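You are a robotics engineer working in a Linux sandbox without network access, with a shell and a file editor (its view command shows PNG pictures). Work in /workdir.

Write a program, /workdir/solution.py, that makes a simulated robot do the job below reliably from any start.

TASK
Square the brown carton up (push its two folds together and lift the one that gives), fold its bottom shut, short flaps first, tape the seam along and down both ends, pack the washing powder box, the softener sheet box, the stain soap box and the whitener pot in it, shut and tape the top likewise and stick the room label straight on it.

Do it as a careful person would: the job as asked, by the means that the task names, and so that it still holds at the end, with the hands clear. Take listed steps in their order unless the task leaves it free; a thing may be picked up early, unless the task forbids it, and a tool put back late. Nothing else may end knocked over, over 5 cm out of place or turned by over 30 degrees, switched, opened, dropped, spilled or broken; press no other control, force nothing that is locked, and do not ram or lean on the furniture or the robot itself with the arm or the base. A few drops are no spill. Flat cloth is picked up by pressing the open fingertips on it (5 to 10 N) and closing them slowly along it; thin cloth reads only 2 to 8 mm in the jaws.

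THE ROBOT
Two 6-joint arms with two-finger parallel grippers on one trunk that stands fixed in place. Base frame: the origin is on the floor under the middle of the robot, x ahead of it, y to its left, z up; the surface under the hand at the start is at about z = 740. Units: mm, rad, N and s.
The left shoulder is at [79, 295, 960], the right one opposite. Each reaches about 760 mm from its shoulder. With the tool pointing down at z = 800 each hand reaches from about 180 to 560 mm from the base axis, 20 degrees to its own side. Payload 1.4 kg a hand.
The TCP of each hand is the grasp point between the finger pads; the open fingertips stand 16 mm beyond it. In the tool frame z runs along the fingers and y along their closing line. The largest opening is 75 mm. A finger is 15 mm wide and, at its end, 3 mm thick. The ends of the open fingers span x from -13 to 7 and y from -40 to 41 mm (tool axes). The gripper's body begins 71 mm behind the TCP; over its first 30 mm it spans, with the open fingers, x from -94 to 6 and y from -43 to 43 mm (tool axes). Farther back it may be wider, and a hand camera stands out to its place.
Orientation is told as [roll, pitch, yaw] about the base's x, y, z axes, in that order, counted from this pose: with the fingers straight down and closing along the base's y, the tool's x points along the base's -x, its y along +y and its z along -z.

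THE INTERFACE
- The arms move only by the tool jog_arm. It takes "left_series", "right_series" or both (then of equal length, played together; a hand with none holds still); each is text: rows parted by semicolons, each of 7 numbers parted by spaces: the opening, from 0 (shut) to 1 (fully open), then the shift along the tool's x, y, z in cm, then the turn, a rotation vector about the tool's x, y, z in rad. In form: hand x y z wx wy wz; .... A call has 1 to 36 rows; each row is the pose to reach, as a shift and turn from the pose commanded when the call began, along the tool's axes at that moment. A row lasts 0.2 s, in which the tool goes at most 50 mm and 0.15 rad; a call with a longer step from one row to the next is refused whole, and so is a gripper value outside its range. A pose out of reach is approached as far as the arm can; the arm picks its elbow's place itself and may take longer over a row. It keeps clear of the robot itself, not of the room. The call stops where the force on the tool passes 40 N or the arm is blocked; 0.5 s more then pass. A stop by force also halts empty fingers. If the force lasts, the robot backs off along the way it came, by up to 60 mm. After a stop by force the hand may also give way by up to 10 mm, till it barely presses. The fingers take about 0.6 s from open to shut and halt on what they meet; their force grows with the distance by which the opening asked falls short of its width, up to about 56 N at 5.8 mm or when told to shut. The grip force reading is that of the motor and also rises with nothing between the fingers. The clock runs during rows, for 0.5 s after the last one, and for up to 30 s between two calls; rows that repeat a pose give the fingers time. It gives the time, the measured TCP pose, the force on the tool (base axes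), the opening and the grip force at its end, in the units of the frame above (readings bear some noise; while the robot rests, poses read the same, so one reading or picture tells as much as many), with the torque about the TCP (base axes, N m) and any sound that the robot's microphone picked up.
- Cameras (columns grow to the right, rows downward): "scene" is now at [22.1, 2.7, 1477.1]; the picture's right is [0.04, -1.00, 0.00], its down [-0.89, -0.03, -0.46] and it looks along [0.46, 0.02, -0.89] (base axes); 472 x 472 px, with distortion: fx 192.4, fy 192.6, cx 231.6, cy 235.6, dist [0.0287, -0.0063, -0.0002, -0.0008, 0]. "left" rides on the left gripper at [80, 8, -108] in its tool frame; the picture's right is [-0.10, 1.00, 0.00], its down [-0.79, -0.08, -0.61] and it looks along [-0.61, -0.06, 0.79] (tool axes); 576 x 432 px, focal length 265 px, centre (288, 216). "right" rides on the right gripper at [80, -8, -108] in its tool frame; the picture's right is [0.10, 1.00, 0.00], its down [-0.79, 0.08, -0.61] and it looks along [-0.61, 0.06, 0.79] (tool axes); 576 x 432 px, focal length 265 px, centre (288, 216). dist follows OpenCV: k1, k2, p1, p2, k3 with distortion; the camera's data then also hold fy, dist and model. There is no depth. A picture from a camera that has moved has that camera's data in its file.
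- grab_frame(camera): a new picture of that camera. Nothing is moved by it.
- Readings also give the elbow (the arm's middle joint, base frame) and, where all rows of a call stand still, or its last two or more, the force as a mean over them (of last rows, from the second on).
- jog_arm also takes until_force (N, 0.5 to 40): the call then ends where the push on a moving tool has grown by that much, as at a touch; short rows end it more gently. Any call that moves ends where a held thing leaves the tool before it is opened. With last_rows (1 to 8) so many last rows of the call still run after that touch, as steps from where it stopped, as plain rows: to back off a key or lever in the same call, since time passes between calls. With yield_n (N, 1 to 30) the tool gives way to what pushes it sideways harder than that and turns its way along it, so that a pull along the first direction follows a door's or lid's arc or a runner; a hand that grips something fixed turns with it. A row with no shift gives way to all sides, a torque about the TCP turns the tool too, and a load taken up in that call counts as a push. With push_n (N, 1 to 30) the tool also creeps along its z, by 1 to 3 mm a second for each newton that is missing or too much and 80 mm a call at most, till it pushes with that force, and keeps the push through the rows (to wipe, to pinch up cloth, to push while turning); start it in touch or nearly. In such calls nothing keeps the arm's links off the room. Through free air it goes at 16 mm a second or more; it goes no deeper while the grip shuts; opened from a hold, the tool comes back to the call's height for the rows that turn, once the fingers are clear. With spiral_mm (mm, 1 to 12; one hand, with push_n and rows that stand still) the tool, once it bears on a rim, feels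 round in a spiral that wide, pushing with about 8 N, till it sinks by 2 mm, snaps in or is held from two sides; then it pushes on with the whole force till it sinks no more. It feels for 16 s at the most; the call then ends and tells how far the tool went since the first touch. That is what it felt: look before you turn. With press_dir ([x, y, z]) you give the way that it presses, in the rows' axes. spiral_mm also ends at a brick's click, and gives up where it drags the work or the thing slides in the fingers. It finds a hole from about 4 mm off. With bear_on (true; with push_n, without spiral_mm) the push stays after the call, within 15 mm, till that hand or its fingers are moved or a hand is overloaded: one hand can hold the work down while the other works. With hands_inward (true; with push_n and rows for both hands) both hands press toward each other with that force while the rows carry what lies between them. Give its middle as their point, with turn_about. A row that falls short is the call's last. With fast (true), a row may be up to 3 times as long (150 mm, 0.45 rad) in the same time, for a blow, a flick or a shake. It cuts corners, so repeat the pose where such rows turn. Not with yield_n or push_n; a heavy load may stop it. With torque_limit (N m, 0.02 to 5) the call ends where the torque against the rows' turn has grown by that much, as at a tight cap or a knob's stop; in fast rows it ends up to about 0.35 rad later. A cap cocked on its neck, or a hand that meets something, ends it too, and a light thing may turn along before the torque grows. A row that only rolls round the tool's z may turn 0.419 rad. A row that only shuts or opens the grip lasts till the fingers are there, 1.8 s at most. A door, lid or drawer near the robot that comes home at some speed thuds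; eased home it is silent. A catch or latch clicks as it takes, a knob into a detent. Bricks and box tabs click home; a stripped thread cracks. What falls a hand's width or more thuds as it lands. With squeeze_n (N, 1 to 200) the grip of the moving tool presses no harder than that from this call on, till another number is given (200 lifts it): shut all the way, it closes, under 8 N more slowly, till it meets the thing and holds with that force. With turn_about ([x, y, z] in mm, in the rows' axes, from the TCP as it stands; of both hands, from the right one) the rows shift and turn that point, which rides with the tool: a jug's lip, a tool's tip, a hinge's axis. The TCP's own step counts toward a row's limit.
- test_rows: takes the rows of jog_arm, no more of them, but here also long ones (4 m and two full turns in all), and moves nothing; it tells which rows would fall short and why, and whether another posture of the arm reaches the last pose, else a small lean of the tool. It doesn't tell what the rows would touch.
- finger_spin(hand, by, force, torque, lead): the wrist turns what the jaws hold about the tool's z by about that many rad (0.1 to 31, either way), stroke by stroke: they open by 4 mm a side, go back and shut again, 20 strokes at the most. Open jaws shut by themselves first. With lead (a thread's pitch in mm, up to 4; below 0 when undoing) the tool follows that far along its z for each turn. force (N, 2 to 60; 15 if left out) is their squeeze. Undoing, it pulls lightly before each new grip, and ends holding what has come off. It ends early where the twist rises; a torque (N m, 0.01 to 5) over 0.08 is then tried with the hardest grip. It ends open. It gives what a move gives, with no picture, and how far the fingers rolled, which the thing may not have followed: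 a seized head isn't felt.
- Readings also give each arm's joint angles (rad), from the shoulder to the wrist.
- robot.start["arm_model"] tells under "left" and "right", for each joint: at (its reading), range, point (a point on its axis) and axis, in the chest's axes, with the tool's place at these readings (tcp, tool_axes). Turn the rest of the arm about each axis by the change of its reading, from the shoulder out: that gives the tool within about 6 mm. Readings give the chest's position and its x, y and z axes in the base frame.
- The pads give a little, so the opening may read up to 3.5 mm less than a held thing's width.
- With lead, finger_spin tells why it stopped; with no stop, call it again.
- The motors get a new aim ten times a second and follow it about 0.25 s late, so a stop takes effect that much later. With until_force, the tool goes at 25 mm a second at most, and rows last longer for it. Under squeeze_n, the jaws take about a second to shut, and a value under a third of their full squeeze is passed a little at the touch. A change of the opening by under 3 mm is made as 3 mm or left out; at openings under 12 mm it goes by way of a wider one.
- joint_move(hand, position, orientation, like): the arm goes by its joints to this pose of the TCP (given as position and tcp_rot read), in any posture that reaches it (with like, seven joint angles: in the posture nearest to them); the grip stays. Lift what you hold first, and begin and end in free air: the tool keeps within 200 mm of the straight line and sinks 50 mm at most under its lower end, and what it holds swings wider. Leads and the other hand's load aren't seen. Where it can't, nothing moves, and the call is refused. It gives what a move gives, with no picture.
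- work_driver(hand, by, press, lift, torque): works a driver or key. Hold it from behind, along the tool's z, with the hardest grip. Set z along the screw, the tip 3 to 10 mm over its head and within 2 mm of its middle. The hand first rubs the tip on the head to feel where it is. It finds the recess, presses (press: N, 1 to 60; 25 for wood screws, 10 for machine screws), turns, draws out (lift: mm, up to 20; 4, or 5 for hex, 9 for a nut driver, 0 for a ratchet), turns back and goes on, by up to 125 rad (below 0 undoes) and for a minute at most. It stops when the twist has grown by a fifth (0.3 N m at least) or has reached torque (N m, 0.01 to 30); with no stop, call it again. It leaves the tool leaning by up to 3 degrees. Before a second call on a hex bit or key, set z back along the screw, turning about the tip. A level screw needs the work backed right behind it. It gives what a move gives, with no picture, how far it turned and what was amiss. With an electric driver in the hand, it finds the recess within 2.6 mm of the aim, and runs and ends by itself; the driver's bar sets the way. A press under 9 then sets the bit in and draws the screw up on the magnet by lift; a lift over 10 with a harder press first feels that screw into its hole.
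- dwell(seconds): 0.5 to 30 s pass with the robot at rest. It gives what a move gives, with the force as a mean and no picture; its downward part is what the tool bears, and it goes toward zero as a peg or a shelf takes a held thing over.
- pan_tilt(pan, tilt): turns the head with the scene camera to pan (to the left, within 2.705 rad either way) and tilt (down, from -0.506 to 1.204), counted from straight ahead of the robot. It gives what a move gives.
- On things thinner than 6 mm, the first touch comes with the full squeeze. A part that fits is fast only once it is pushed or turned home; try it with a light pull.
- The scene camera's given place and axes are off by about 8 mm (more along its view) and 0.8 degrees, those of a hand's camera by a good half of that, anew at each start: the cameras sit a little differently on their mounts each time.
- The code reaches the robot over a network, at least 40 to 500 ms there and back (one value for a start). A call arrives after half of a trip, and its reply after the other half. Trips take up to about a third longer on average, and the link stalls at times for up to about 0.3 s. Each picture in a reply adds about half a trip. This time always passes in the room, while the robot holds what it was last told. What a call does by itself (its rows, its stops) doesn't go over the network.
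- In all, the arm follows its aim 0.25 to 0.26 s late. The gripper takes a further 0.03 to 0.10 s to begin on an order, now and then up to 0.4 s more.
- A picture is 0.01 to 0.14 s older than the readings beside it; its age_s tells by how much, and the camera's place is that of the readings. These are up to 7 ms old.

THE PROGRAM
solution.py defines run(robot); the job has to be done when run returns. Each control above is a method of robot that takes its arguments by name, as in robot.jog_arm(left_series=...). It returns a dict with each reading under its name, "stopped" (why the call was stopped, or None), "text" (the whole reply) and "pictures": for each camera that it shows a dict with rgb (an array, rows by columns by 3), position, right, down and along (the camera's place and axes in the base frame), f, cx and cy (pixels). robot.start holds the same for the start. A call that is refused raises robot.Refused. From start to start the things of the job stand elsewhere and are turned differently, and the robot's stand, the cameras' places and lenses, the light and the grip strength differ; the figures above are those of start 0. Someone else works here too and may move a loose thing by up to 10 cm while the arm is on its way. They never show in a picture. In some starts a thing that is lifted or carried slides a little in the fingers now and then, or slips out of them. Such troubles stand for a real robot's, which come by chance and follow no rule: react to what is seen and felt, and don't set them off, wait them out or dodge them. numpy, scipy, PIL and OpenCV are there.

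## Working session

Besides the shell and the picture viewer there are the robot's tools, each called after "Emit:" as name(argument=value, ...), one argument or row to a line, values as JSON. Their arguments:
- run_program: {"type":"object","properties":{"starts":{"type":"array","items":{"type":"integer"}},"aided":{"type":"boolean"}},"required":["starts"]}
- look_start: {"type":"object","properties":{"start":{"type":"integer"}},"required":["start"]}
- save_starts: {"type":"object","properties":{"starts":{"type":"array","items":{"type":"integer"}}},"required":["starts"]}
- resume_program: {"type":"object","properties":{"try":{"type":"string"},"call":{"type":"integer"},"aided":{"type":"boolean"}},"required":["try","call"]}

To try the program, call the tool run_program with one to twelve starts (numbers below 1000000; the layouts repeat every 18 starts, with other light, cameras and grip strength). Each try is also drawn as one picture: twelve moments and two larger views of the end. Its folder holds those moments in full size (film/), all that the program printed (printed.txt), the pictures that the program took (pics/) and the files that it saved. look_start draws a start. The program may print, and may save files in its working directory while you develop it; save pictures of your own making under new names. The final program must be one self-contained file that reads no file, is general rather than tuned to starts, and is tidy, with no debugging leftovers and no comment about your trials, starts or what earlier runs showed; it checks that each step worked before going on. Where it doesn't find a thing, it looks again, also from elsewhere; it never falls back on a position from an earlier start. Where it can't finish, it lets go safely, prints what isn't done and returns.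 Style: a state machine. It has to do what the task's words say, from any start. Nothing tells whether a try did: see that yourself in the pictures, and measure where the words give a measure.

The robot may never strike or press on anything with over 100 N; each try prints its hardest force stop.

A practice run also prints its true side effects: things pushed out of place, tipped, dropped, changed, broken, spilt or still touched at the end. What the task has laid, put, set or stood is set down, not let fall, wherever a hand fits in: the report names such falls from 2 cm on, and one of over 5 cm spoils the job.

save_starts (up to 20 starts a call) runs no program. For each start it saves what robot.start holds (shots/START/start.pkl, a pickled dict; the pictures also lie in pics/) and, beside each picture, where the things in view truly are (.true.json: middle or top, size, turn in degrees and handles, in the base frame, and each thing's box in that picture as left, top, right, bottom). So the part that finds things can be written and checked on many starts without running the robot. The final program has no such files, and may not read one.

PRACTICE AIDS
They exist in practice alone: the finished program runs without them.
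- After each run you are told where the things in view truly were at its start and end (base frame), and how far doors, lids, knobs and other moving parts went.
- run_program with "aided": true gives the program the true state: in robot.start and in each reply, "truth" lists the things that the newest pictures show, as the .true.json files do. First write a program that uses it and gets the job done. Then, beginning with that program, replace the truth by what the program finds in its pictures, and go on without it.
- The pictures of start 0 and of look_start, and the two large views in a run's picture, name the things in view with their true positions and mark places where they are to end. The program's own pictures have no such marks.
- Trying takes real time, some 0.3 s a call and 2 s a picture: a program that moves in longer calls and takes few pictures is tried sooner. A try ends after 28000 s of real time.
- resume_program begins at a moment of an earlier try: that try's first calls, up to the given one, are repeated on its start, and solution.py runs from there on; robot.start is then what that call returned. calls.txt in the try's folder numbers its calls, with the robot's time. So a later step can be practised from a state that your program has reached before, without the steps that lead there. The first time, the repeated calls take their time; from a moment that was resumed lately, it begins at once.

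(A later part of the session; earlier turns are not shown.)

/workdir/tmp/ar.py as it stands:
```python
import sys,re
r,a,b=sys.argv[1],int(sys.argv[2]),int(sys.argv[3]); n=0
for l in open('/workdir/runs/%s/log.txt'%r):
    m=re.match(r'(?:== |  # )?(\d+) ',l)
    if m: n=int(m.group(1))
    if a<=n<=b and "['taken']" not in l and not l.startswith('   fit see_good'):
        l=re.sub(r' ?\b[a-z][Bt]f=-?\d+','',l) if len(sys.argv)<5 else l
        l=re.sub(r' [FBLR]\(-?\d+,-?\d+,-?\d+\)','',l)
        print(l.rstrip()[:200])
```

```bash
cd /workdir && python tmp/ar.py 140_start64 439 515 x | sed 's/ lBf=[0-9]*//; s/ fBf=[0-9]*//; s/ bBf=[0-9]*//; s/ rBf=[0-9]*//' | cut -c1-190
```

```text
439 stow_good:2133 l[382,15,995] e[-1,1,-3] r0 w60 F5 mid(408,-23,790) y-19 t90 ltf=-57 lw=88
== 439 check_good clock 964
440 look_into:2009 l[320,18,1019] e[-2,-1,-4] r1 w75 F4 mid(408,-23,790) y-19 t90 ltf=-57 lw=88
   fit see_carto:1358 [-0.9  1.  -0.2 -0.   1.8] 57 / 130 mid(408,-23,790) y-19 t90 ltf=-57 lw=88
   seen [412.1  -9.1 792. ] yaw -17.5 corner 90.0 [-66,0,0,0] wash[412,15,763]y161t0 soft[395,-51,760]y163t0 stai[406,-57,786]y-110t0 whit[411,16,799]y-125t0
== 442 hold_far_flap clock 966
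   fit see_carto:1358 [-1.9 -2.1 -0.2  0. ] 53 / 64 y-19 t90 ltf=-57 lw=88
   seen [410.2 -11.2 792. ] yaw -17.6 corner 90.0 [-66,0,0,0] wash[412,15,763]y161t0 soft[395,-51,760]y163t0 stai[406,-57,786]y-110t0 whit[411,16,799]y-125t0
445 pinch_far:1378 r[529,-33,968] e[-4,1,0] r0 w60 F11 mid(408,-23,790) y-19 t90 ltf=-57 lw=88
446 pinch_far:1379 r[522,-33,917] e[-4,-1,4] r0 w60 F3 mid(408,-23,790) y-19 t90 lw=88
447 pinch_far:1380 r[519,-32,884] e[-3,-1,1] r1 w60 F3 mid(408,-23,790) y-19 t90 lw=88
448 pinch_far:1380 r[524,-30,886] e[1,1,3] r0 w60 F10 mid(408,-23,790) y-19 t90 lw=88
449 pinch_fla:1384 r[525,-29,886] e[2,1,3] r1 w3 F8 mid(407,-17,790) y-21 t90 lw=88 rtf=-7
450 look_into:2009 l[318,19,1023] e[-1,1,0] r0 w75 F9 mid(407,-17,790) y-21 t90 ltf=-57 lw=88 rtf=-6
   fit see_carto:1358 [ 1.7  8.8 -2.1  0.  -0.9] 62 / 103 mid(407,-16,790) y-21 t90 ltf=-57 lw=88 rtf=-6
   seen [411.9  -2.3 792. ] yaw -19.7 corner 90.0 [-67,0,0,0] wash[411,19,764]y159t0 soft[393,-46,761]y160t0 stai[403,-53,787]y-112t0 whit[411,20,800]y-127t0
== 452 fold_short_top_flaps clock 990
453 fold_near:1497 l[240,105,902] e[-1,1,0] r0 w1 F7 mid(407,-16,790) y-21 t90 ltf=-57 lw=88 rtf=-6
454 work_agai:1490 r[525,-29,886] e[0,0,0] r1 w3 F10 l[237,107,859] e[-6,4,-1] r2 w1 F3 mid(407,-16,790) y-21 t90 ltf=-57 lw=88 rtf=-6
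455 work_agai:1490 r[527,-30,886] e[1,0,0] r1 w3 F9 l[261,100,870] e[-11,9,3] r3 w1 F10 mid(408,-16,790) y-21 t90 ltf=-47 lw=88 rtf=-6
456 work_agai:1490 r[526,-30,886] e[1,0,0] r1 w3 F2 l[291,90,889] e[-2,9,9] r2 w1 F3 mid(409,-16,790) y-21 t90 ltf=-20 lw=88 rtf=-6
457 work_agai:1490 r[526,-30,886] e[0,-1,0] r1 w3 F3 l[313,77,890] e[7,3,6] r2 w1 F4 mid(409,-16,790) y-21 t90 lw=88 rtf=-6
458 work_agai:1490 r[526,-29,886] e[1,0,0] r1 w3 F4 l[305,77,885] e[4,1,3] r1 w30 F4 mid(409,-16,790) y-21 t90 ltf=4 lw=88 rtf=-6
459 work_agai:1490 r[526,-29,885] e[0,0,-1] r1 w3 F3 l[307,77,879] e[4,-1,4] r1 w59 F5 mid(408,-16,790) y-21 t90 ltf=17 lw=88 rtf=-6
460 work_agai:1490 r[526,-29,886] e[0,0,0] r0 w3 F3 l[313,76,870] e[6,-1,4] r1 w75 F5 mid(408,-16,790) y-21 t90 ltf=28 lw=88 rtf=-6
461 work_agai:1490 r[525,-29,885] e[0,0,-1] r0 w3 F3 l[321,74,862] e[4,-1,1] r1 w75 F8 mid(408,-16,790) y-21 t90 ltf=38 lw=88 rtf=-6
462 work_agai:1490 r[526,-29,887] e[0,0,1] r1 w3 F6 l[330,70,853] e[5,-2,1] r1 w75 F6 mid(408,-16,790) y-21 t90 ltf=52 lw=88 rtf=-6
463 work_agai:1490 r[527,-29,886] e[1,0,0] r1 w3 F11 l[335,69,840] e[3,-3,1] r1 w75 F6 mid(409,-16,790) y-21 t90 ltf=67 lw=88 rtf=-6
464 work_agai:1490 r[527,-29,886] e[2,0,0] r1 w3 F10 l[337,68,825] e[3,-4,2] r1 w75 F6 mid(409,-16,790) y-21 t90 ltf=82 lw=88 rtf=-6
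465 work_agai:1490 r[527,-29,886] e[1,0,0] r1 w3 F8 l[337,68,815] e[-1,-4,-2] r1 w65 F5 mid(409,-16,790) y-21 t90 ltf=96 lw=88 rtf=-7
466 work_agai:1490 r[527,-29,886] e[1,0,0] r1 w3 F9 l[337,69,814] e[-7,-2,-7] r2 w53 F5 mid(408,-16,790) y-21 t90 ltf=100 lw=88 rtf=-7
467 work_agai:1490 r[527,-29,887] e[2,0,1] r1 w3 F8 l[337,69,816] e[-10,-1,-9] r3 w53 F6 mid(408,-16,790) y-21 t90 ltf=99 lw=88 rtf=-7
468 fold_near:1499 l[337,68,812] e[0,-1,-3] r1 w53 F7 r[527,-29,886] e[0,0,-1] r1 w3 F11 mid(408,-15,790) y-21 t90 ltf=102 lw=88 rtf=-7
469 let_go_of:1405 r[526,-29,885] e[-1,0,-1] r0 w30 F6 mid(408,-16,790) y-21 t90 ltf=102 lw=88 rtf=-4
470 let_go_of:1406 r[519,-93,925] e[5,-3,-4] r1 w30 F4 mid(408,-16,790) y-21 t90 ltf=102 lw=88 rtf=-4
471 fold_far_:1511 r[544,-71,905] e[-1,-1,1] r0 w1 F9 mid(408,-16,790) y-21 t90 ltf=102 lw=88 rtf=-4
472 work_agai:1490 l[336,68,809] e[-1,0,-3] r0 w53 F6 r[527,-66,894] e[1,-1,-8] r1 w1 F10 mid(408,-16,790) y-21 t90 ltf=106 lw=88
473 work_agai:1490 l[337,68,810] e[0,0,-3] r0 w53 F8 r[502,-62,894] e[-4,-3,-12] r2 w1 F11 mid(405,-16,790) y-23 t90 ltf=106 lw=88 rtf=12
474 work_agai:1490 l[338,69,810] e[1,1,-2] r0 w53 F2 r[483,-60,889] e[-7,-7,-17] r3 w1 F5 mid(403,-18,790) y-24 t90 ltf=106 lw=88 rtf=25
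475 work_agai:1490 l[337,70,810] e[0,2,-2] r1 w53 F1 r[472,-61,891] e[-5,-14,-10] r3 w1 F8 mid(398,-19,790) y-26 t90 ltf=107 lw=88 rtf=27
476 work_agai:1490 l[336,71,809] e[-1,3,-3] r1 w53 F3 r[461,-55,884] e[-7,-15,-7] r3 w1 F9 mid(398,-19,790) y-27 t90 ltf=107 lw=88 rtf=41
477 work_agai:1490 l[335,71,808] e[-2,3,-4] r1 w53 F6 r[456,-50,872] e[-7,-10,-4] r3 w1 F8 mid(398,-19,790) y-27 t90 ltf=107 lw=88 rtf=54
478 work_agai:1490 l[335,70,808] e[-2,2,-4] r1 w53 F6 r[454,-47,859] e[-6,-2,-1] r1 w1 F10 mid(398,-19,790) y-27 t90 ltf=107 lw=88 rtf=67
  # 479 ['stopped in row 2 (left hand): the held thing left the tool; the commanded pose is now the measured one']
480 work_agai:1490 l[333,71,805] e[-4,3,-7] r1 w53 F6 r[464,-55,848] e[-8,2,-3] r2 w25 F6 mid(398,-19,790) y-27 t90 ltf=110 lw=88 rtf=82
481 work_agai:1490 l[331,71,800] e[-2,0,-6] r1 w53 F6 r[490,-69,848] e[-8,4,-5] r1 w75 F12 mid(397,-19,790) y-27 t90 ltf=118 lw=88 rtf=88
482 work_agai:1490 l[329,71,798] e[-4,1,-7] r1 w53 F5 r[492,-69,836] e[-6,6,0] r1 w75 F8 mid(397,-19,790) y-27 t90 ltf=120 lw=88 rtf=104
483 work_agai:1490 l[327,73,796] e[-6,3,-10] r2 w53 F5 r[495,-72,828] e[-5,7,10] r1 w75 F15 mid(397,-19,790) y-27 t90 ltf=124 lw=88 rtf=116
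484 work_agai:1490 l[325,73,795] e[-7,3,-10] r2 w53 F6 r[496,-73,828] e[-1,6,17] r2 w75 F12 mid(397,-19,790) y-27 t90 ltf=125 lw=88 rtf=116
485 work_agai:1490 l[326,72,795] e[-7,1,-10] r2 w53 F4 r[491,-71,826] e[0,7,27] r2 w55 F14 mid(399,-22,790) y-26 t90 ltf=127 lw=88 rtf=116
486 work_agai:1490 l[326,72,795] e[-7,1,-10] r2 w53 F5 r[491,-71,826] e[1,9,37] r2 w55 F21 mid(399,-22,790) y-26 t90 ltf=127 lw=88 rtf=116
487 work_agai:1490 l[329,71,797] e[-4,1,-8] r1 w53 F7 r[488,-69,824] e[-1,13,45] r3 w40 F21 mid(403,-23,790) y-25 t90 ltf=125 lw=88 rtf=116
488 work_agai:1490 l[329,71,797] e[-4,1,-8] r1 w53 F6 r[488,-67,824] e[-4,18,45] r3 w40 F22 mid(403,-23,790) y-25 t90 ltf=125 lw=88 rtf=116
489 work_agai:1490 l[332,69,799] e[-1,-1,-6] r1 w53 F4 r[496,-68,827] e[0,23,50] r4 w27 F20 mid(405,-24,790) y-23 t90 ltf=122 lw=88 rtf=116
490 work_agai:1490 l[332,69,800] e[-1,-1,-5] r1 w53 F4 r[496,-69,827] e[-1,28,50] r5 w27 F20 mid(405,-25,790) y-23 t90 ltf=121 lw=88 rtf=116
491 leave_sho:1517 dwell  mid(405,-25,790) y-23 t90 ltf=120 lw=88 rtf=116
492 leave_sho:1518 l[335,70,815] e[0,-1,-1] r1 w75 F4 r[511,-74,845] e[15,3,29] r5 w75 F10 mid(405,-25,790) y-23 t90 ltf=94 lw=88 rtf=98
493 leave_sho:1520 l[358,29,938] e[0,-2,-1] r0 w1 F6 r[470,-36,934] e[-1,0,-7] r1 w2 F9 mid(405,-25,790) y-23 t90 ltf=75 lw=88 rtf=69
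494 stand_bac:1248 joint_move
495 stand_bac:1248 joint_move
   fit see_carto:1358 [-7.5 -9.7 -2.7  0. ] 64 / 73 mid(405,-25,790) y-23 t90 ltf=75 lw=88
   seen [406.8 -12.6 792. ] yaw -22.4 corner 90.0 [58,90,0,0] wash[411,11,763]y156t0 soft[390,-53,760]y158t0 stai[401,-61,786]y-115t0 whit[410,12,799]y-130t0
== 497 fold_right_top_flap clock 1067
498 fold_righ:2168 l[377,81,939] e[0,2,-1] r1 w64 F9 r[333,-100,901] e[0,0,-1] r0 w2 F5 mid(405,-25,790) y-23 t90 ltf=75 lw=88 rtf=69
499 fold_righ:2169 l[372,83,888] e[-5,4,-2] r2 w64 F2 mid(405,-25,790) y-23 t90 ltf=75 lw=88 rtf=69
500 fold_righ:2170 l[375,80,871] e[-2,1,1] r0 w64 F2 mid(405,-25,790) y-23 t90 ltf=75 lw=88 rtf=69
501 fold_righ:2170 l[374,82,845] e[-5,3,-7] r2 w64 F3 mid(405,-25,790) y-23 t90 ltf=77 lw=88 rtf=69
502 fold_righ:2170 l[374,82,832] e[-7,5,-7] r2 w64 F5 mid(405,-25,790) y-23 t90 ltf=92 lw=88 rtf=69
503 fold_righ:2170 l[374,82,832] e[-9,7,-9] r2 w64 F8 mid(405,-25,790) y-23 t90 ltf=92 lw=88 rtf=69
504 pinch_fla:1384 l[375,82,833] e[-8,7,-8] r2 w3 F10 mid(404,-26,790) y-24 t90 ltf=91 lw=88 rtf=69
505 work_agai:1490 l[373,84,834] e[-2,2,1] r1 w3 F10 r[338,-79,895] e[-4,-1,-5] r1 w2 F6 mid(403,-25,792) y-24 t90 ltf=91 lw=88 rtf=69
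506 work_agai:1490 l[373,83,834] e[-3,1,1] r1 w3 F10 r[346,-67,900] e[-1,-2,-3] r1 w2 F9 mid(404,-25,793) y-24 t90 btf=3 ltf=91 lw=88 rtf=69
507 work_agai:1490 l[374,86,833] e[-1,5,0] r1 w3 F8 r[347,-60,893] e[-3,-7,-10] r2 w2 F12 mid(406,-21,795) y-23 t87 btf=3 ftf=4 ltf=91 lw=88 rtf=69
508 work_agai:1490 l[374,88,833] e[-1,7,0] r2 w3 F9 r[347,-59,889] e[-5,-12,-17] r4 w2 F13 mid(407,-20,796) y-22 t87 btf=3 ftf=5 ltf=91 lw=88 rtf=69
509 work_agai:1490 l[375,98,832] e[-1,16,-1] r4 w3 F8 r[348,-49,876] e[-12,-20,-31] r7 w2 F15 mid(408,-9,795) y-22 t86 btf=3 ftf=7 ltf=91 lw=88 rtf=69
510 work_agai:1490 l[375,104,832] e[-1,22,-1] r5 w3 F8 r[348,-44,873] e[-16,-31,-45] r11 w2 F19 mid(409,-1,792) y-21 t88 btf=4 ftf=7 ltf=91 lw=88 rtf=69
511 work_agai:1490 l[378,115,833] e[3,33,0] r7 w3 F10 r[345,-33,852] e[-27,-45,-62] r15 w2 F19 mid(414,11,790) y-21 t90 btf=3 ftf=7 ltf=91 lw=88 rtf=69
== 511 back_off clock 1091
512 draw_back:2343 l[381,109,832] e[3,-6,0] r1 w75 F9 r[331,-43,830] e[-14,-11,-22] r5 w2 F3 mid(421,27,793) y-22 t88 ftf=-4 ltf=95 lw=88 rtf=69
513 draw_back:2352 r[346,-33,983] e[1,0,2] r1 w2 F4 mid(421,27,793) y-22 t88 ftf=-4 ltf=95 lw=88 rtf=69
514 draw_back:2352 l[378,116,958] e[0,1,-5] r1 w75 F8 mid(419,28,790) y-23 t90 ltf=75 lw=88 rtf=69
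== 515 hold_long_flap clock 1102
```

```bash
cd /workdir && cat src/f_turn.py
```

```text
    # ------------------------------------------------------------ turning the carton over

    def look_at_carton(self, skew=0.01):
        """Find the carton from above, near to where it was or else farther off, and give the picture."""
        view = self.rig.snap('scene')
        for reach in (1, 4):
            steps = np.arange(-reach, reach + 1)
            carton, fit = self.see_carton([view], self.carton, (20, 20, 10, 0.01 if self.packed else skew),
                                          grid(30 * steps, 30 * steps, 12 * steps, [0]))
            if fit.good(0.35) and norm(carton.centre - self.carton.centre) < 45 * reach:
                self.carton = carton
                return view
        raise Trouble('the carton is not as it should be')

    def clamp(self, place, yaw, out=0, force=0):
        """The shut fingers of both hands on the long walls. They only hold there if they are nearly level."""
        aims = {}
        for name, arm in self.rig.arms.items():
            side = rz(yaw) @ EY * arm.side
            R = frame(vec(0, -arm.side * cos(24), -sin(24)), UP) @ rz(10 * arm.side)
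            options = [put(place + side * (SHORT / 2 + 6 + out), rz(turn) @ ry(-lean) @ R, CLOSED, -force * side)
                       for turn, lean in ((yaw, 60), (0, 60), (0, 53), (0, 45))]
            aims[name] = max(options, key=lambda aim: min(3, arm.room(aim)))
        return aims

    def tip_over(self):
        """Lift the carton's near end between both hands, and roll it over its far flap onto its far end."""
        rig = self.rig
        self.park('right')
        self.look_at_carton()
        axle, yaw = vec(-55, 0, -2), self.carton.yaw
        start, edge = self.carton.at(*axle), vec(LONG / 2 + CARD, 0, TABLE - STANDING)
        goal = vec(430, self.spot[1], TABLE + edge[0])
        foot = goal + ry(90) @ edge

        def rolled(angle, lift):
            return self.clamp(foot + ry(angle) @ (axle - edge) + lift * UP, -3, 0, CLAMP_FORCE)

        rig.travel(self.blocks(), **self.clamp(start + 70 * UP, yaw, 60))
        rig.move(hold=0, **self.clamp(start, yaw, 30))
        rig.follow(1, **{name: [aim] for name, aim in self.clamp(start, yaw, 10).items()})
        for aims in (*(self.clamp(start + rise * UP, yaw, 0, CLAMP_FORCE) for rise in (0, 30, 60, 80, 100)),
                     rolled(58, 14), rolled(50, 6), *(rolled(angle, -5) for angle in (54, 63, 72, 81, 90))):
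            rig.track(rows=4, pressing=True, **aims)
        end = foot + ry(90) @ (axle - edge)
        rig.move(rows=4, hold=0, **self.clamp(end, -3, 5))
        rig.move(rows=3, hold=0, **self.clamp(end + 10 * UP, -3, 70))
        self.stand_back()
        return self.check_turn

    def check_turn(self):
        """Go on from the way that the carton lies, which its dark mouth tells: on its end, upright or bottom up."""
        view, shut, rim = self.rig.snap('scene'), (90, 90, 90, 90), HEIGHT / 2 + FLAP

        def find(x, z, R):
            return self.see_carton([view], Carton(vec(x, self.spot[1], TABLE + z), R, lower=shut), (20, 20, 10, 0.01),
                                   grid(range(-90, 91, 30), range(-60, 61, 30), (-12, 0, 12), [0]))

        def light(*axes):
            return view.light(self.carton.centre + grid(*axes) @ self.carton.R.T)

        self.carton, fit = find(430, LONG / 2 + CARD, rz(-3) @ ry(-90))
        if fit.good(0.35) and light((65, 80), (-40, 0, 40), [rim]) < 0.6 * light([LONG / 2], (-50, 50), (0, 50, 100)):
            return self.turn_upright
        self.carton, fit = find(420, LID, LEVEL)
        if fit.good(0.35) and light((-60, 0, 60), (-45, 0, 45), [rim]) < 0.6:
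            return self.hold_far_flap
        self.carton = Carton(vec(*self.carton.centre[:2], STANDING), self.carton.R, upper=shut)
        raise Trouble('the carton did not turn over')

    def turn_upright(self):
        """Take the carton by its upper flap and set it down on its taped bottom."""
        rig, tube = self.rig, self.carton
        self.take_upper_flap(tube)
        place = self.free_place(vec(420, -20), (10, 40), [(-140, -115, 125, 115)])
        upright = replace(tube, centre=vec(*place, TABLE + LID), R=rz(-15))
        self.swing_up(tube, replace(upright, centre=upright.centre + 35 * UP))
        rig.move(pace=15, right=self.flap_pinch(upright, PINCH))
        self.carton = upright
        self.look_at_carton()
        return self.bend_near_flap_out

    def hold_far_flap(self):
        """Take hold of the far flap of the upright carton."""
        rig, self.pinched_at = self.rig, 10
        rig.settings = dict(squeeze_n=200)
        self.stand_back('left')
        self.look_at_carton()
        self.pinch_far_flap()
        self.look_into_carton()
        return self.fold_short_top_flaps if self.packed else self.bend_near_flap_out

    def bend_near_flap_out(self):
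        """Bend the near flap outward, so that the hand's camera has room over the carton."""
        rig = self.rig
        rig.travel(self.blocks(), left=self.over_flap(NEAR, 35, 105, CLOSED, -8))
        rig.move(left=self.over_flap(NEAR, 30, 56, CLOSED, -8), hold=0)
        way = [self.over_flap(NEAR, inward, up, CLOSED, -8, 6, -force) for inward, up, force in
               ((8, 56, 0), (-10, 55, 2), (-26, 49, 3), (-39, 39, 4), (-49, 24, 4), (-54, 6, 4), (-54, -12, 4))]
        self.work_against(self.right, way, repeats=1)
        rig.wait(3)
        rig.move(pace=25, left=[self.over_flap(NEAR, -45, 35, CLOSED, -8), self.over_flap(NEAR, -20, 105, CLOSED, -8)])
        self.carton = replace(self.carton, upper=(-55, 0, 0, 0))
        self.let_go_of_flap()
        self.park('right')
        self.look_into_carton()
        if self.carton.upper[NEAR] > -35:
            raise Trouble('the near flap sprang back')
        return self.pick_good
```

```bash
cd /workdir && python - <<'E'
import cv2,numpy as np
def sc(r,f): return cv2.resize(cv2.imread(f'runs/{r}/pics/{f}')[140:305,170:390],(576,432),interpolation=cv2.INTER_CUBIC)
def h(r,f): return cv2.imread(f'runs/{r}/pics/{f}')
a=[sc('134_start64','649_scene.png'),h('134_start64','652_right.png'),h('134_start64','659_right.png')]
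b=[sc('134_start68','658_scene.png'),h('134_start68','660_right.png'),h('134_start68','675_right.png')]
cv2.imwrite('tmp/o.png',np.vstack([np.hstack(a),np.hstack(b)]))
E
grep -n "" runs/134_start64/calls.txt | sed -n 612,640p | cut -d: -f2 | tr '\n' ';'; echo; sed -n 622,642p runs/134_start68/calls.txt | tr '\n' ';'; echo; python tmp/ar.py 140_start68 620 664 | cut -c1-170;  python tmp/ar.py 140_start54 645 675 | cut -c1-170
```

```text
612 1266.3 s jog_arm;613 1269.2 s jog_arm;614 1269.6 s grab_frame;615 1274.3 s jog_arm;616 1283.3 s jog_arm;617 1287.2 s jog_arm;618 1288.3 s jog_arm;619 1289.4 s jog_arm;620 1290.5 s jog_arm;621 1292.0 s jog_arm;622 1293.2 s jog_arm;623 1295.3 s jog_arm;624 1296.4 s joint_move;625 1297.5 s joint_move;626 1303.8 s jog_arm;627 1304.2 s grab_frame;628 1306.5 s jog_arm;629 1308.6 s jog_arm;630 1310.7 s jog_arm;631 1313.7 s jog_arm;632 1314.1 s grab_frame;633 1316.3 s jog_arm;634 1318.5 s jog_arm;635 1320.6 s jog_arm;636 1323.5 s jog_arm;637 1323.9 s grab_frame;638 1326.2 s jog_arm;639 1328.3 s jog_arm;640 1330.4 s jog_arm;
622 1061.8 s jog_arm;623 1063.4 s jog_arm;624 1065.4 s jog_arm;625 1067.1 s jog_arm;626 1067.9 s joint_move;627 1071.8 s jog_arm;628 1075.9 s jog_arm;629 1076.1 s grab_frame;630 1076.2 s grab_frame;631 1080.8 s jog_arm;632 1080.8 s grab_frame;633 1083.4 s jog_arm;634 1083.4 s grab_frame;635 1085.3 s jog_arm;636 1086.9 s jog_arm;637 1088.7 s jog_arm;638 1092.3 s jog_arm;639 1096.5 s jog_arm;640 1096.5 s grab_frame;641 1096.7 s grab_frame;642 1101.2 s jog_arm;
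   fit see_gun:1587 [ 357.2 -467.5   44.2] 129 / 219 y-22 t90 lw=87
621 grip_gun:1615 r[310,-529,780] e[-4,4,-1] r1 w60 F3 y-22 t90 lw=87
622 grip_gun:1616 r[312,-531,756] e[-2,2,0] r1 w60 F3 y-22 t90 lw=87
623 grip_gun:1617 r[314,-532,755] e[-1,0,-1] r0 w22 F4 y-22 t90 lw=87
624 drag_gun:1636 r[317,-402,755] e[-7,-1,-1] r2 w22 F5 y-22 t90 lw=87
625 drag_gun:1637 r[316,-400,755] e[-7,2,0] r1 w22 F8 y-22 t90 lw=87
626 drag_gun:1637 r[321,-401,755] e[-6,2,-1] r1 w22 F7 y-22 t90 lw=87
627 let_go_of:1626 r[319,-401,754] e[-2,0,0] r0 w60 F3 y-22 t90 lw=87
628 let_go_of:1627 r[321,-401,852] e[0,-1,-3] r0 w60 F4 y-22 t90 lw=87
== 628 take_label clock 1062
   fit see_carto:1358 [ 1.6  0.  -0.2  0. ] 102 / 135 y-22 t90 room l[619,-370,815] y-90 t0 [814,816]
   seen [396.3  -2.9 792. ] yaw -22.0 corner 90.0 [90,90,90,90] wash[414,38,763]y158t0 soft[387,-26,760]y159t0 stai[385,-20,786]y68t0 whit[411,39,799]y96t0
   fit see_label:2207 [ 609.4 -374.4    0. ] 11 / 12 y-22 t90 room l[619,-370,815] y-90 t0 [814,816]
632 take_labe:2222 r[534,-374,887] e[-1,0,-3] r1 w50 F5 y-22 t90 room l[619,-370,815] y-90 t0 [814,816]
   fit take_labe:2224 [ 601.  -379.     0.1    4.7] 48 / 54 y-22 t90 room l[619,-370,815] y-90 t0 [814,816]
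634 take_labe:2229 r[516,-377,821] e[-5,2,-9] r2 w50 F3 y-22 t90 room l[619,-370,815] y-90 t0 [814,816]
635 take_labe:2230 r[530,-381,819] e[-1,-1,0] r0 w50 F6 y-22 t90 room l[619,-370,815] y-90 t0 [814,816]
636 take_labe:2230 r[549,-379,826] e[2,-1,7] r1 w50 F6 y-22 t90 room l[619,-370,815] y-90 t0 [814,816]
637 take_labe:2230 r[561,-380,820] e[2,-2,4] r1 w50 F7 y-22 t90 room l[619,-370,815] y-90 t0 [814,816]
638 take_labe:2231 r[563,-380,824] e[4,-2,8] r2 w0 F7 y-22 t90 room l[621,-370,823] y-90 t0 [815,830]
639 take_labe:2232 r[550,-378,903] e[-1,1,-2] r1 w0 F7 y-22 t90 room l[598,-366,878] y-90 t39 [844,911]
641 take_labe:2237 r[475,-378,945] e[1,1,0] r0 w0 F7 y-22 t90 room l[523,-369,921] y-90 t38 [889,954]
== 641 stick_label clock 1085
643 stick_lab:2251 r[391,30,945] e[-2,-1,0] r1 w0 F13 mid(406,1,790) y-22 t90 room l[429,27,911] y-112 t43 [875,947]
644 stick_lab:2253 r[391,30,927] e[-2,-1,2] r1 w0 F3 mid(406,1,790) y-22 t90 room l[428,27,892] y-112 t44 [855,929]
645 stick_lab:2253 r[393,32,925] e[-2,1,1] r1 w0 F11 mid(406,1,790) y-22 t90 room l[431,29,891] y-112 t42 [855,927]
646 stick_lab:2254 r[395,30,913] e[-1,0,2] r0 w0 F3 mid(406,1,790) y-22 t90 room l[433,27,880] y-112 t42 [844,916]
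647 stick_lab:2254 r[392,31,901] e[0,0,3] r1 w0 F4 mid(406,1,790) y-22 t90 room l[434,26,871] y-112 t36 [839,903]
648 stick_lab:2254 r[384,34,886] e[0,0,2] r1 w0 F3 mid(406,1,790) y-22 t90 room l[431,27,864] y-112 t26 [839,888]
649 stick_lab:2254 r[377,38,872] e[0,0,2] r1 w0 F3 mid(406,1,790) y-22 t90 room l[425,30,856] y-112 t16 [839,873]
650 stick_lab:2254 r[373,39,860] e[3,0,4] r1 w0 F4 mid(406,1,790) y-22 t90 room l[423,30,850] y-112 t2 [839,861]
651 stick_lab:2254 r[372,41,855] e[6,-1,13] r2 w0 F5 mid(406,1,790) y-22 t90 room l[423,30,848] y-112 t0 [839,857]
652 stick_lab:2256 l[429,15,892] e[2,-1,2] r1 w2 F7 mid(405,1,790) y-22 t90 room l[422,30,848] y-112 t0 [839,857]
653 stick_lab:2257 l[425,16,861] e[-3,-1,1] r0 w2 F4 mid(405,1,790) y-22 t90 room l[422,30,848] y-112 t0 [839,857]
654 stick_lab:2257 l[426,18,847] e[-4,1,-2] r1 w2 F4 mid(406,1,790) y-22 t90 room l[422,30,848] y-112 t0 [839,857]
655 stick_lab:2257 l[426,19,840] e[-4,3,-2] r1 w2 F7 mid(406,1,790) y-22 t90 room l[422,30,848] y-112 t0 [839,857]
656 stick_lab:2257 l[426,19,839] e[-6,4,-1] r1 w2 F12 mid(406,1,790) y-22 t90 room l[422,30,848] y-112 t0 [839,857]
657 stick_lab:2258 r[371,39,856] e[4,-2,6] r2 w14 F3 mid(406,1,790) y-22 t90 room l[421,31,844] y-112 t0 [839,849]
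658 stick_lab:2259 r[333,56,860] e[0,1,4] r1 w14 F13 mid(406,1,790) y-22 t90 room l[421,31,840] y-112 t0 [839,841]
659 stick_lab:2260 l[428,15,887] e[0,-1,-3] r0 w2 F3 mid(405,1,790) y-22 t90 room l[421,31,840] y-112 t0 [839,841]
661 stick_lab:2262 r[329,63,922] e[0,6,-8] r1 w14 F3 mid(405,1,790) y-22 t90 room l[421,31,840] y-112 t0 [839,841]
== 663 press_label clock 1142
   fit see_stuck:2277 [ 3.2  2.9 -0.9] 13 / 14 y-22 t90 room l[421,31,840] y-112 t0 [839,841]
645 take_labe:2230 r[495,-342,816] e[1,1,-2] r0 w50 F6 mid(396,-1,790) y-27 t90 room l[550,-365,815] y-108 t0 [814,816]
646 take_labe:2230 r[510,-346,822] e[2,2,4] r1 w50 F6 mid(396,-1,790) y-27 t90 room l[550,-365,815] y-108 t0 [814,816]
647 take_labe:2230 r[522,-350,821] e[2,3,5] r1 w50 F6 mid(396,-1,790) y-27 t90 room l[550,-365,815] y-108 t0 [814,816]
648 take_labe:2230 r[521,-351,815] e[1,3,2] r0 w50 F6 mid(396,-1,790) y-27 t90 room l[550,-365,815] y-108 t0 [814,816]
649 take_labe:2231 r[525,-351,824] e[5,2,11] r2 w0 F8 mid(396,-1,790) y-27 t90 room l[554,-366,823] y-108 t0 [815,831]
650 take_labe:2232 r[513,-348,899] e[0,0,-3] r0 w0 F6 y-27 t90 room l[532,-360,872] y-109 t40 [838,906]
652 take_labe:2237 r[475,-349,942] e[1,0,0] r0 w0 F6 y-27 t90 room l[496,-360,916] y-109 t39 [883,949]
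== 652 stick_label clock 1228
  # 653 ['right hand out of reach, approached as far as the arm can: row 35 (row 35: the arm would meet the other arm; short by 10.0 mm and 0.017 rad)']
653 stick_lab:2251 r[410,31,951] e[6,-5,6] r2 w0 F12 mid(396,-1,790) y-27 t90 room l[429,16,918] y-118 t43 [880,955]
654 stick_lab:2253 r[410,31,934] e[6,-5,9] r1 w0 F7 mid(396,-1,790) y-27 t90 room l[429,15,902] y-119 t44 [864,939]
  # 655 ['right hand out of reach, approached as far as the arm can: row 1 (row 1: the arm would meet the other arm; short by 5.0 mm and 0.017 rad)']
655 stick_lab:2253 r[410,31,932] e[10,-9,13] r1 w0 F1 mid(396,-1,790) y-27 t90 room l[429,15,899] y-119 t44 [862,936]
656 stick_lab:2254 r[406,33,915] e[9,-10,13] r2 w0 F3 mid(396,-1,790) y-27 t90 room l[426,17,882] y-119 t44 [844,920]
657 stick_lab:2254 r[402,37,902] e[10,-9,13] r2 w0 F3 mid(396,-1,790) y-27 t90 room l[425,18,873] y-119 t37 [839,906]
658 stick_lab:2254 r[395,40,888] e[10,-10,15] r2 w0 F3 mid(396,-1,790) y-27 t90 room l[421,20,866] y-119 t28 [839,893]
659 stick_lab:2254 r[387,45,871] e[10,-9,12] r1 w0 F14 mid(396,-1,790) y-27 t90 room l[417,24,857] y-118 t17 [839,875]
660 stick_lab:2254 r[383,49,861] e[11,-7,16] r2 w0 F11 mid(396,-1,790) y-27 t90 room l[413,28,852] y-118 t5 [839,865]
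661 stick_lab:2254 r[381,50,855] e[13,-7,24] r1 w0 F6 mid(396,-2,790) y-27 t90 room l[412,27,849] y-118 t1 [839,859]
662 stick_lab:2256 l[434,19,889] e[-3,0,-1] r0 w2 F10 mid(395,-2,790) y-27 t90 room l[411,27,849] y-118 t0 [839,859]
663 stick_lab:2257 l[433,20,862] e[-4,1,2] r0 w2 F4 mid(395,-2,790) y-27 t90 room l[411,27,849] y-118 t0 [839,859]
664 stick_lab:2257 l[434,20,846] e[-5,1,-3] r1 w2 F3 mid(395,-2,790) y-27 t90 room l[411,27,849] y-118 t0 [839,859]
665 stick_lab:2257 l[437,20,843] e[-4,2,1] r1 w2 F8 mid(395,-2,790) y-27 t90 room l[411,27,849] y-118 t0 [839,859]
666 stick_lab:2257 l[437,21,842] e[-4,3,3] r1 w2 F12 mid(395,-2,790) y-27 t90 room l[411,27,849] y-118 t0 [839,859]
667 stick_lab:2258 r[389,40,853] e[10,-9,3] r0 w14 F12 mid(395,-2,790) y-27 t90 room l[410,27,847] y-118 t0 [839,854]
  # 668 ['right hand out of reach, approached as far as the arm can: row 3 (row 3: the arm would meet the other arm; short by 9.0 mm and 0.0 rad)']
668 stick_lab:2259 r[370,51,867] e[25,-14,11] r2 w14 F13 mid(395,-2,790) y-27 t90 room l[409,28,840] y-118 t0 [839,840]
669 stick_lab:2260 l[440,18,884] e[3,-2,-6] r1 w2 F4 mid(395,-3,790) y-27 t90 room l[409,28,840] y-118 t0 [839,840]
670 stick_lab:2262 r[370,51,867] e[24,-15,11] r2 w14 F13 mid(395,-3,790) y-27 t90 room l[409,28,840] y-118 t0 [839,840]
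== 670 back_off clock 1268
671 draw_back:2343 l[374,257,943] e[0,2,0] r0 w2 F6 r[397,36,877] e[27,-15,10] r1 w75 F14 mid(410,-16,790) y-28 t90 lw=87
672 draw_back:2352 r[401,35,909] e[31,-16,2] r1 w75 F4 mid(410,-16,790) y-28 t90 lw=87
673 draw_back:2352 l[376,256,1042] e[3,1,-2] r1 w2 F8 mid(410,-16,790) y-28 t90 lw=87
674 stand_bac:1248 joint_move
== 675 press_label clock 1280
```

View /workdir/tmp/o.png

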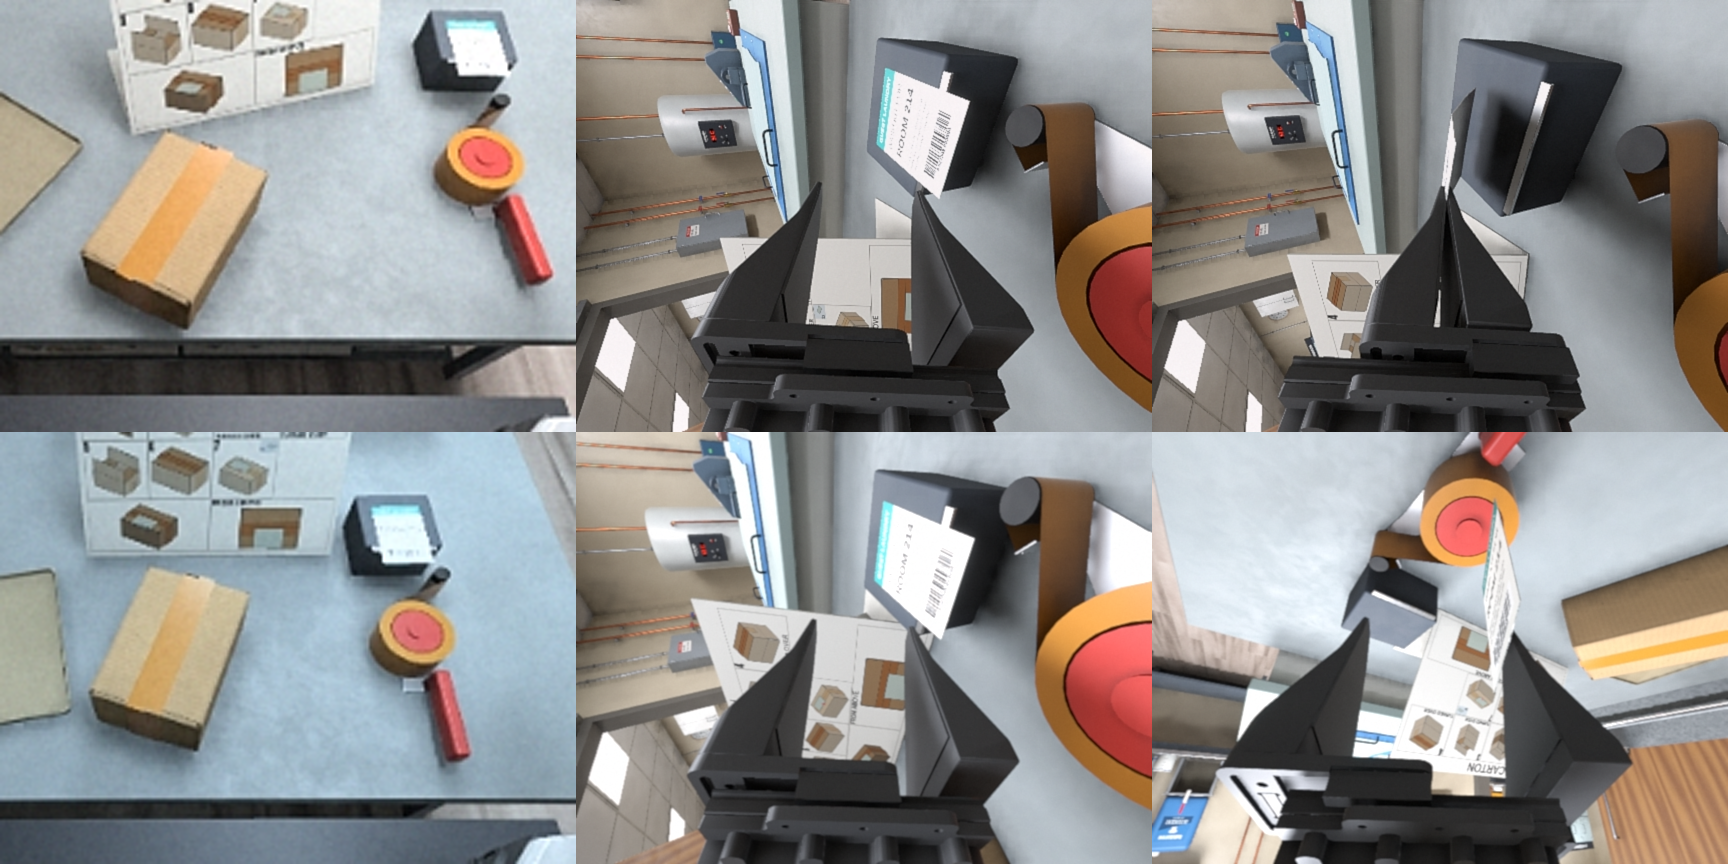

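```bash
cd /workdir && python - <<'E'
import glob
for r in ('134_start68','134_start64'):
    L=[l.split() for l in open(f'runs/{r}/calls.txt') if l[0].isdigit()]
    P=sorted((int(f.split('/')[-1].split('_')[0]),f.split('_')[-1][0]) for f in glob.glob(f'runs/{r}/pics/*.png') if not f.split('/')[-1].startswith('000'))
    G=[l for l in L if l[3]=='grab_frame']; print(len(P),len(G))
    m={g[0]:p for g,p in zip(G,P)}; last=0; o=[]
    for l in L:
        if (r[-2:]=='68' and 610<int(l[0])<642) or (r[-2:]=='64' and 598<int(l[0])<630): o.append('%s %s %.1f %s'%(l[0],l[3][:4],float(l[1])-last,m.get(l[0],'')))
        last=float(l[1])
    print('; '.join(o))
E
```

```text
110 110
611 jog_ 1.2 ; 612 jog_ 1.6 ; 613 jog_ 3.1 ; 614 grab 0.1 (657, 's'); 615 grab 0.1 (658, 's'); 616 jog_ 8.4 ; 617 grab 0.1 (660, 'r'); 618 jog_ 1.4 ; 619 jog_ 0.9 ; 620 jog_ 1.0 ; 621 jog_ 0.9 ; 622 jog_ 1.0 ; 623 jog_ 1.6 ; 624 jog_ 2.0 ; 625 jog_ 1.7 ; 626 join 0.8 ; 627 jog_ 3.9 ; 628 jog_ 4.1 ; 629 grab 0.2 (672, 's'); 630 grab 0.1 (673, 's'); 631 jog_ 4.6 ; 632 grab 0.0 (675, 'r'); 633 jog_ 2.6 ; 634 grab 0.0 (677, 'r'); 635 jog_ 1.9 ; 636 jog_ 1.6 ; 637 jog_ 1.8 ; 638 jog_ 3.6 ; 639 jog_ 4.2 ; 640 grab 0.0 (683, 's'); 641 grab 0.2 (684, 's')
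92 92
599 jog_ 1.3 ; 600 jog_ 1.6 ; 601 jog_ 2.1 ; 602 jog_ 5.4 ; 603 grab 0.4 (648, 's'); 604 grab 0.7 (649, 's'); 605 jog_ 8.7 ; 606 jog_ 1.2 ; 607 grab 0.4 (652, 'r'); 608 jog_ 1.9 ; 609 jog_ 1.3 ; 610 jog_ 1.3 ; 611 jog_ 1.4 ; 612 jog_ 2.5 ; 613 jog_ 2.9 ; 614 grab 0.4 (659, 'r'); 615 jog_ 4.7 ; 616 jog_ 9.0 ; 617 jog_ 3.9 ; 618 jog_ 1.1 ; 619 jog_ 1.1 ; 620 jog_ 1.1 ; 621 jog_ 1.5 ; 622 jog_ 1.2 ; 623 jog_ 2.1 ; 624 join 1.1 ; 625 join 1.1 ; 626 jog_ 6.3 ; 627 grab 0.4 (672, 's'); 628 jog_ 2.3 ; 629 jog_ 2.1 
```

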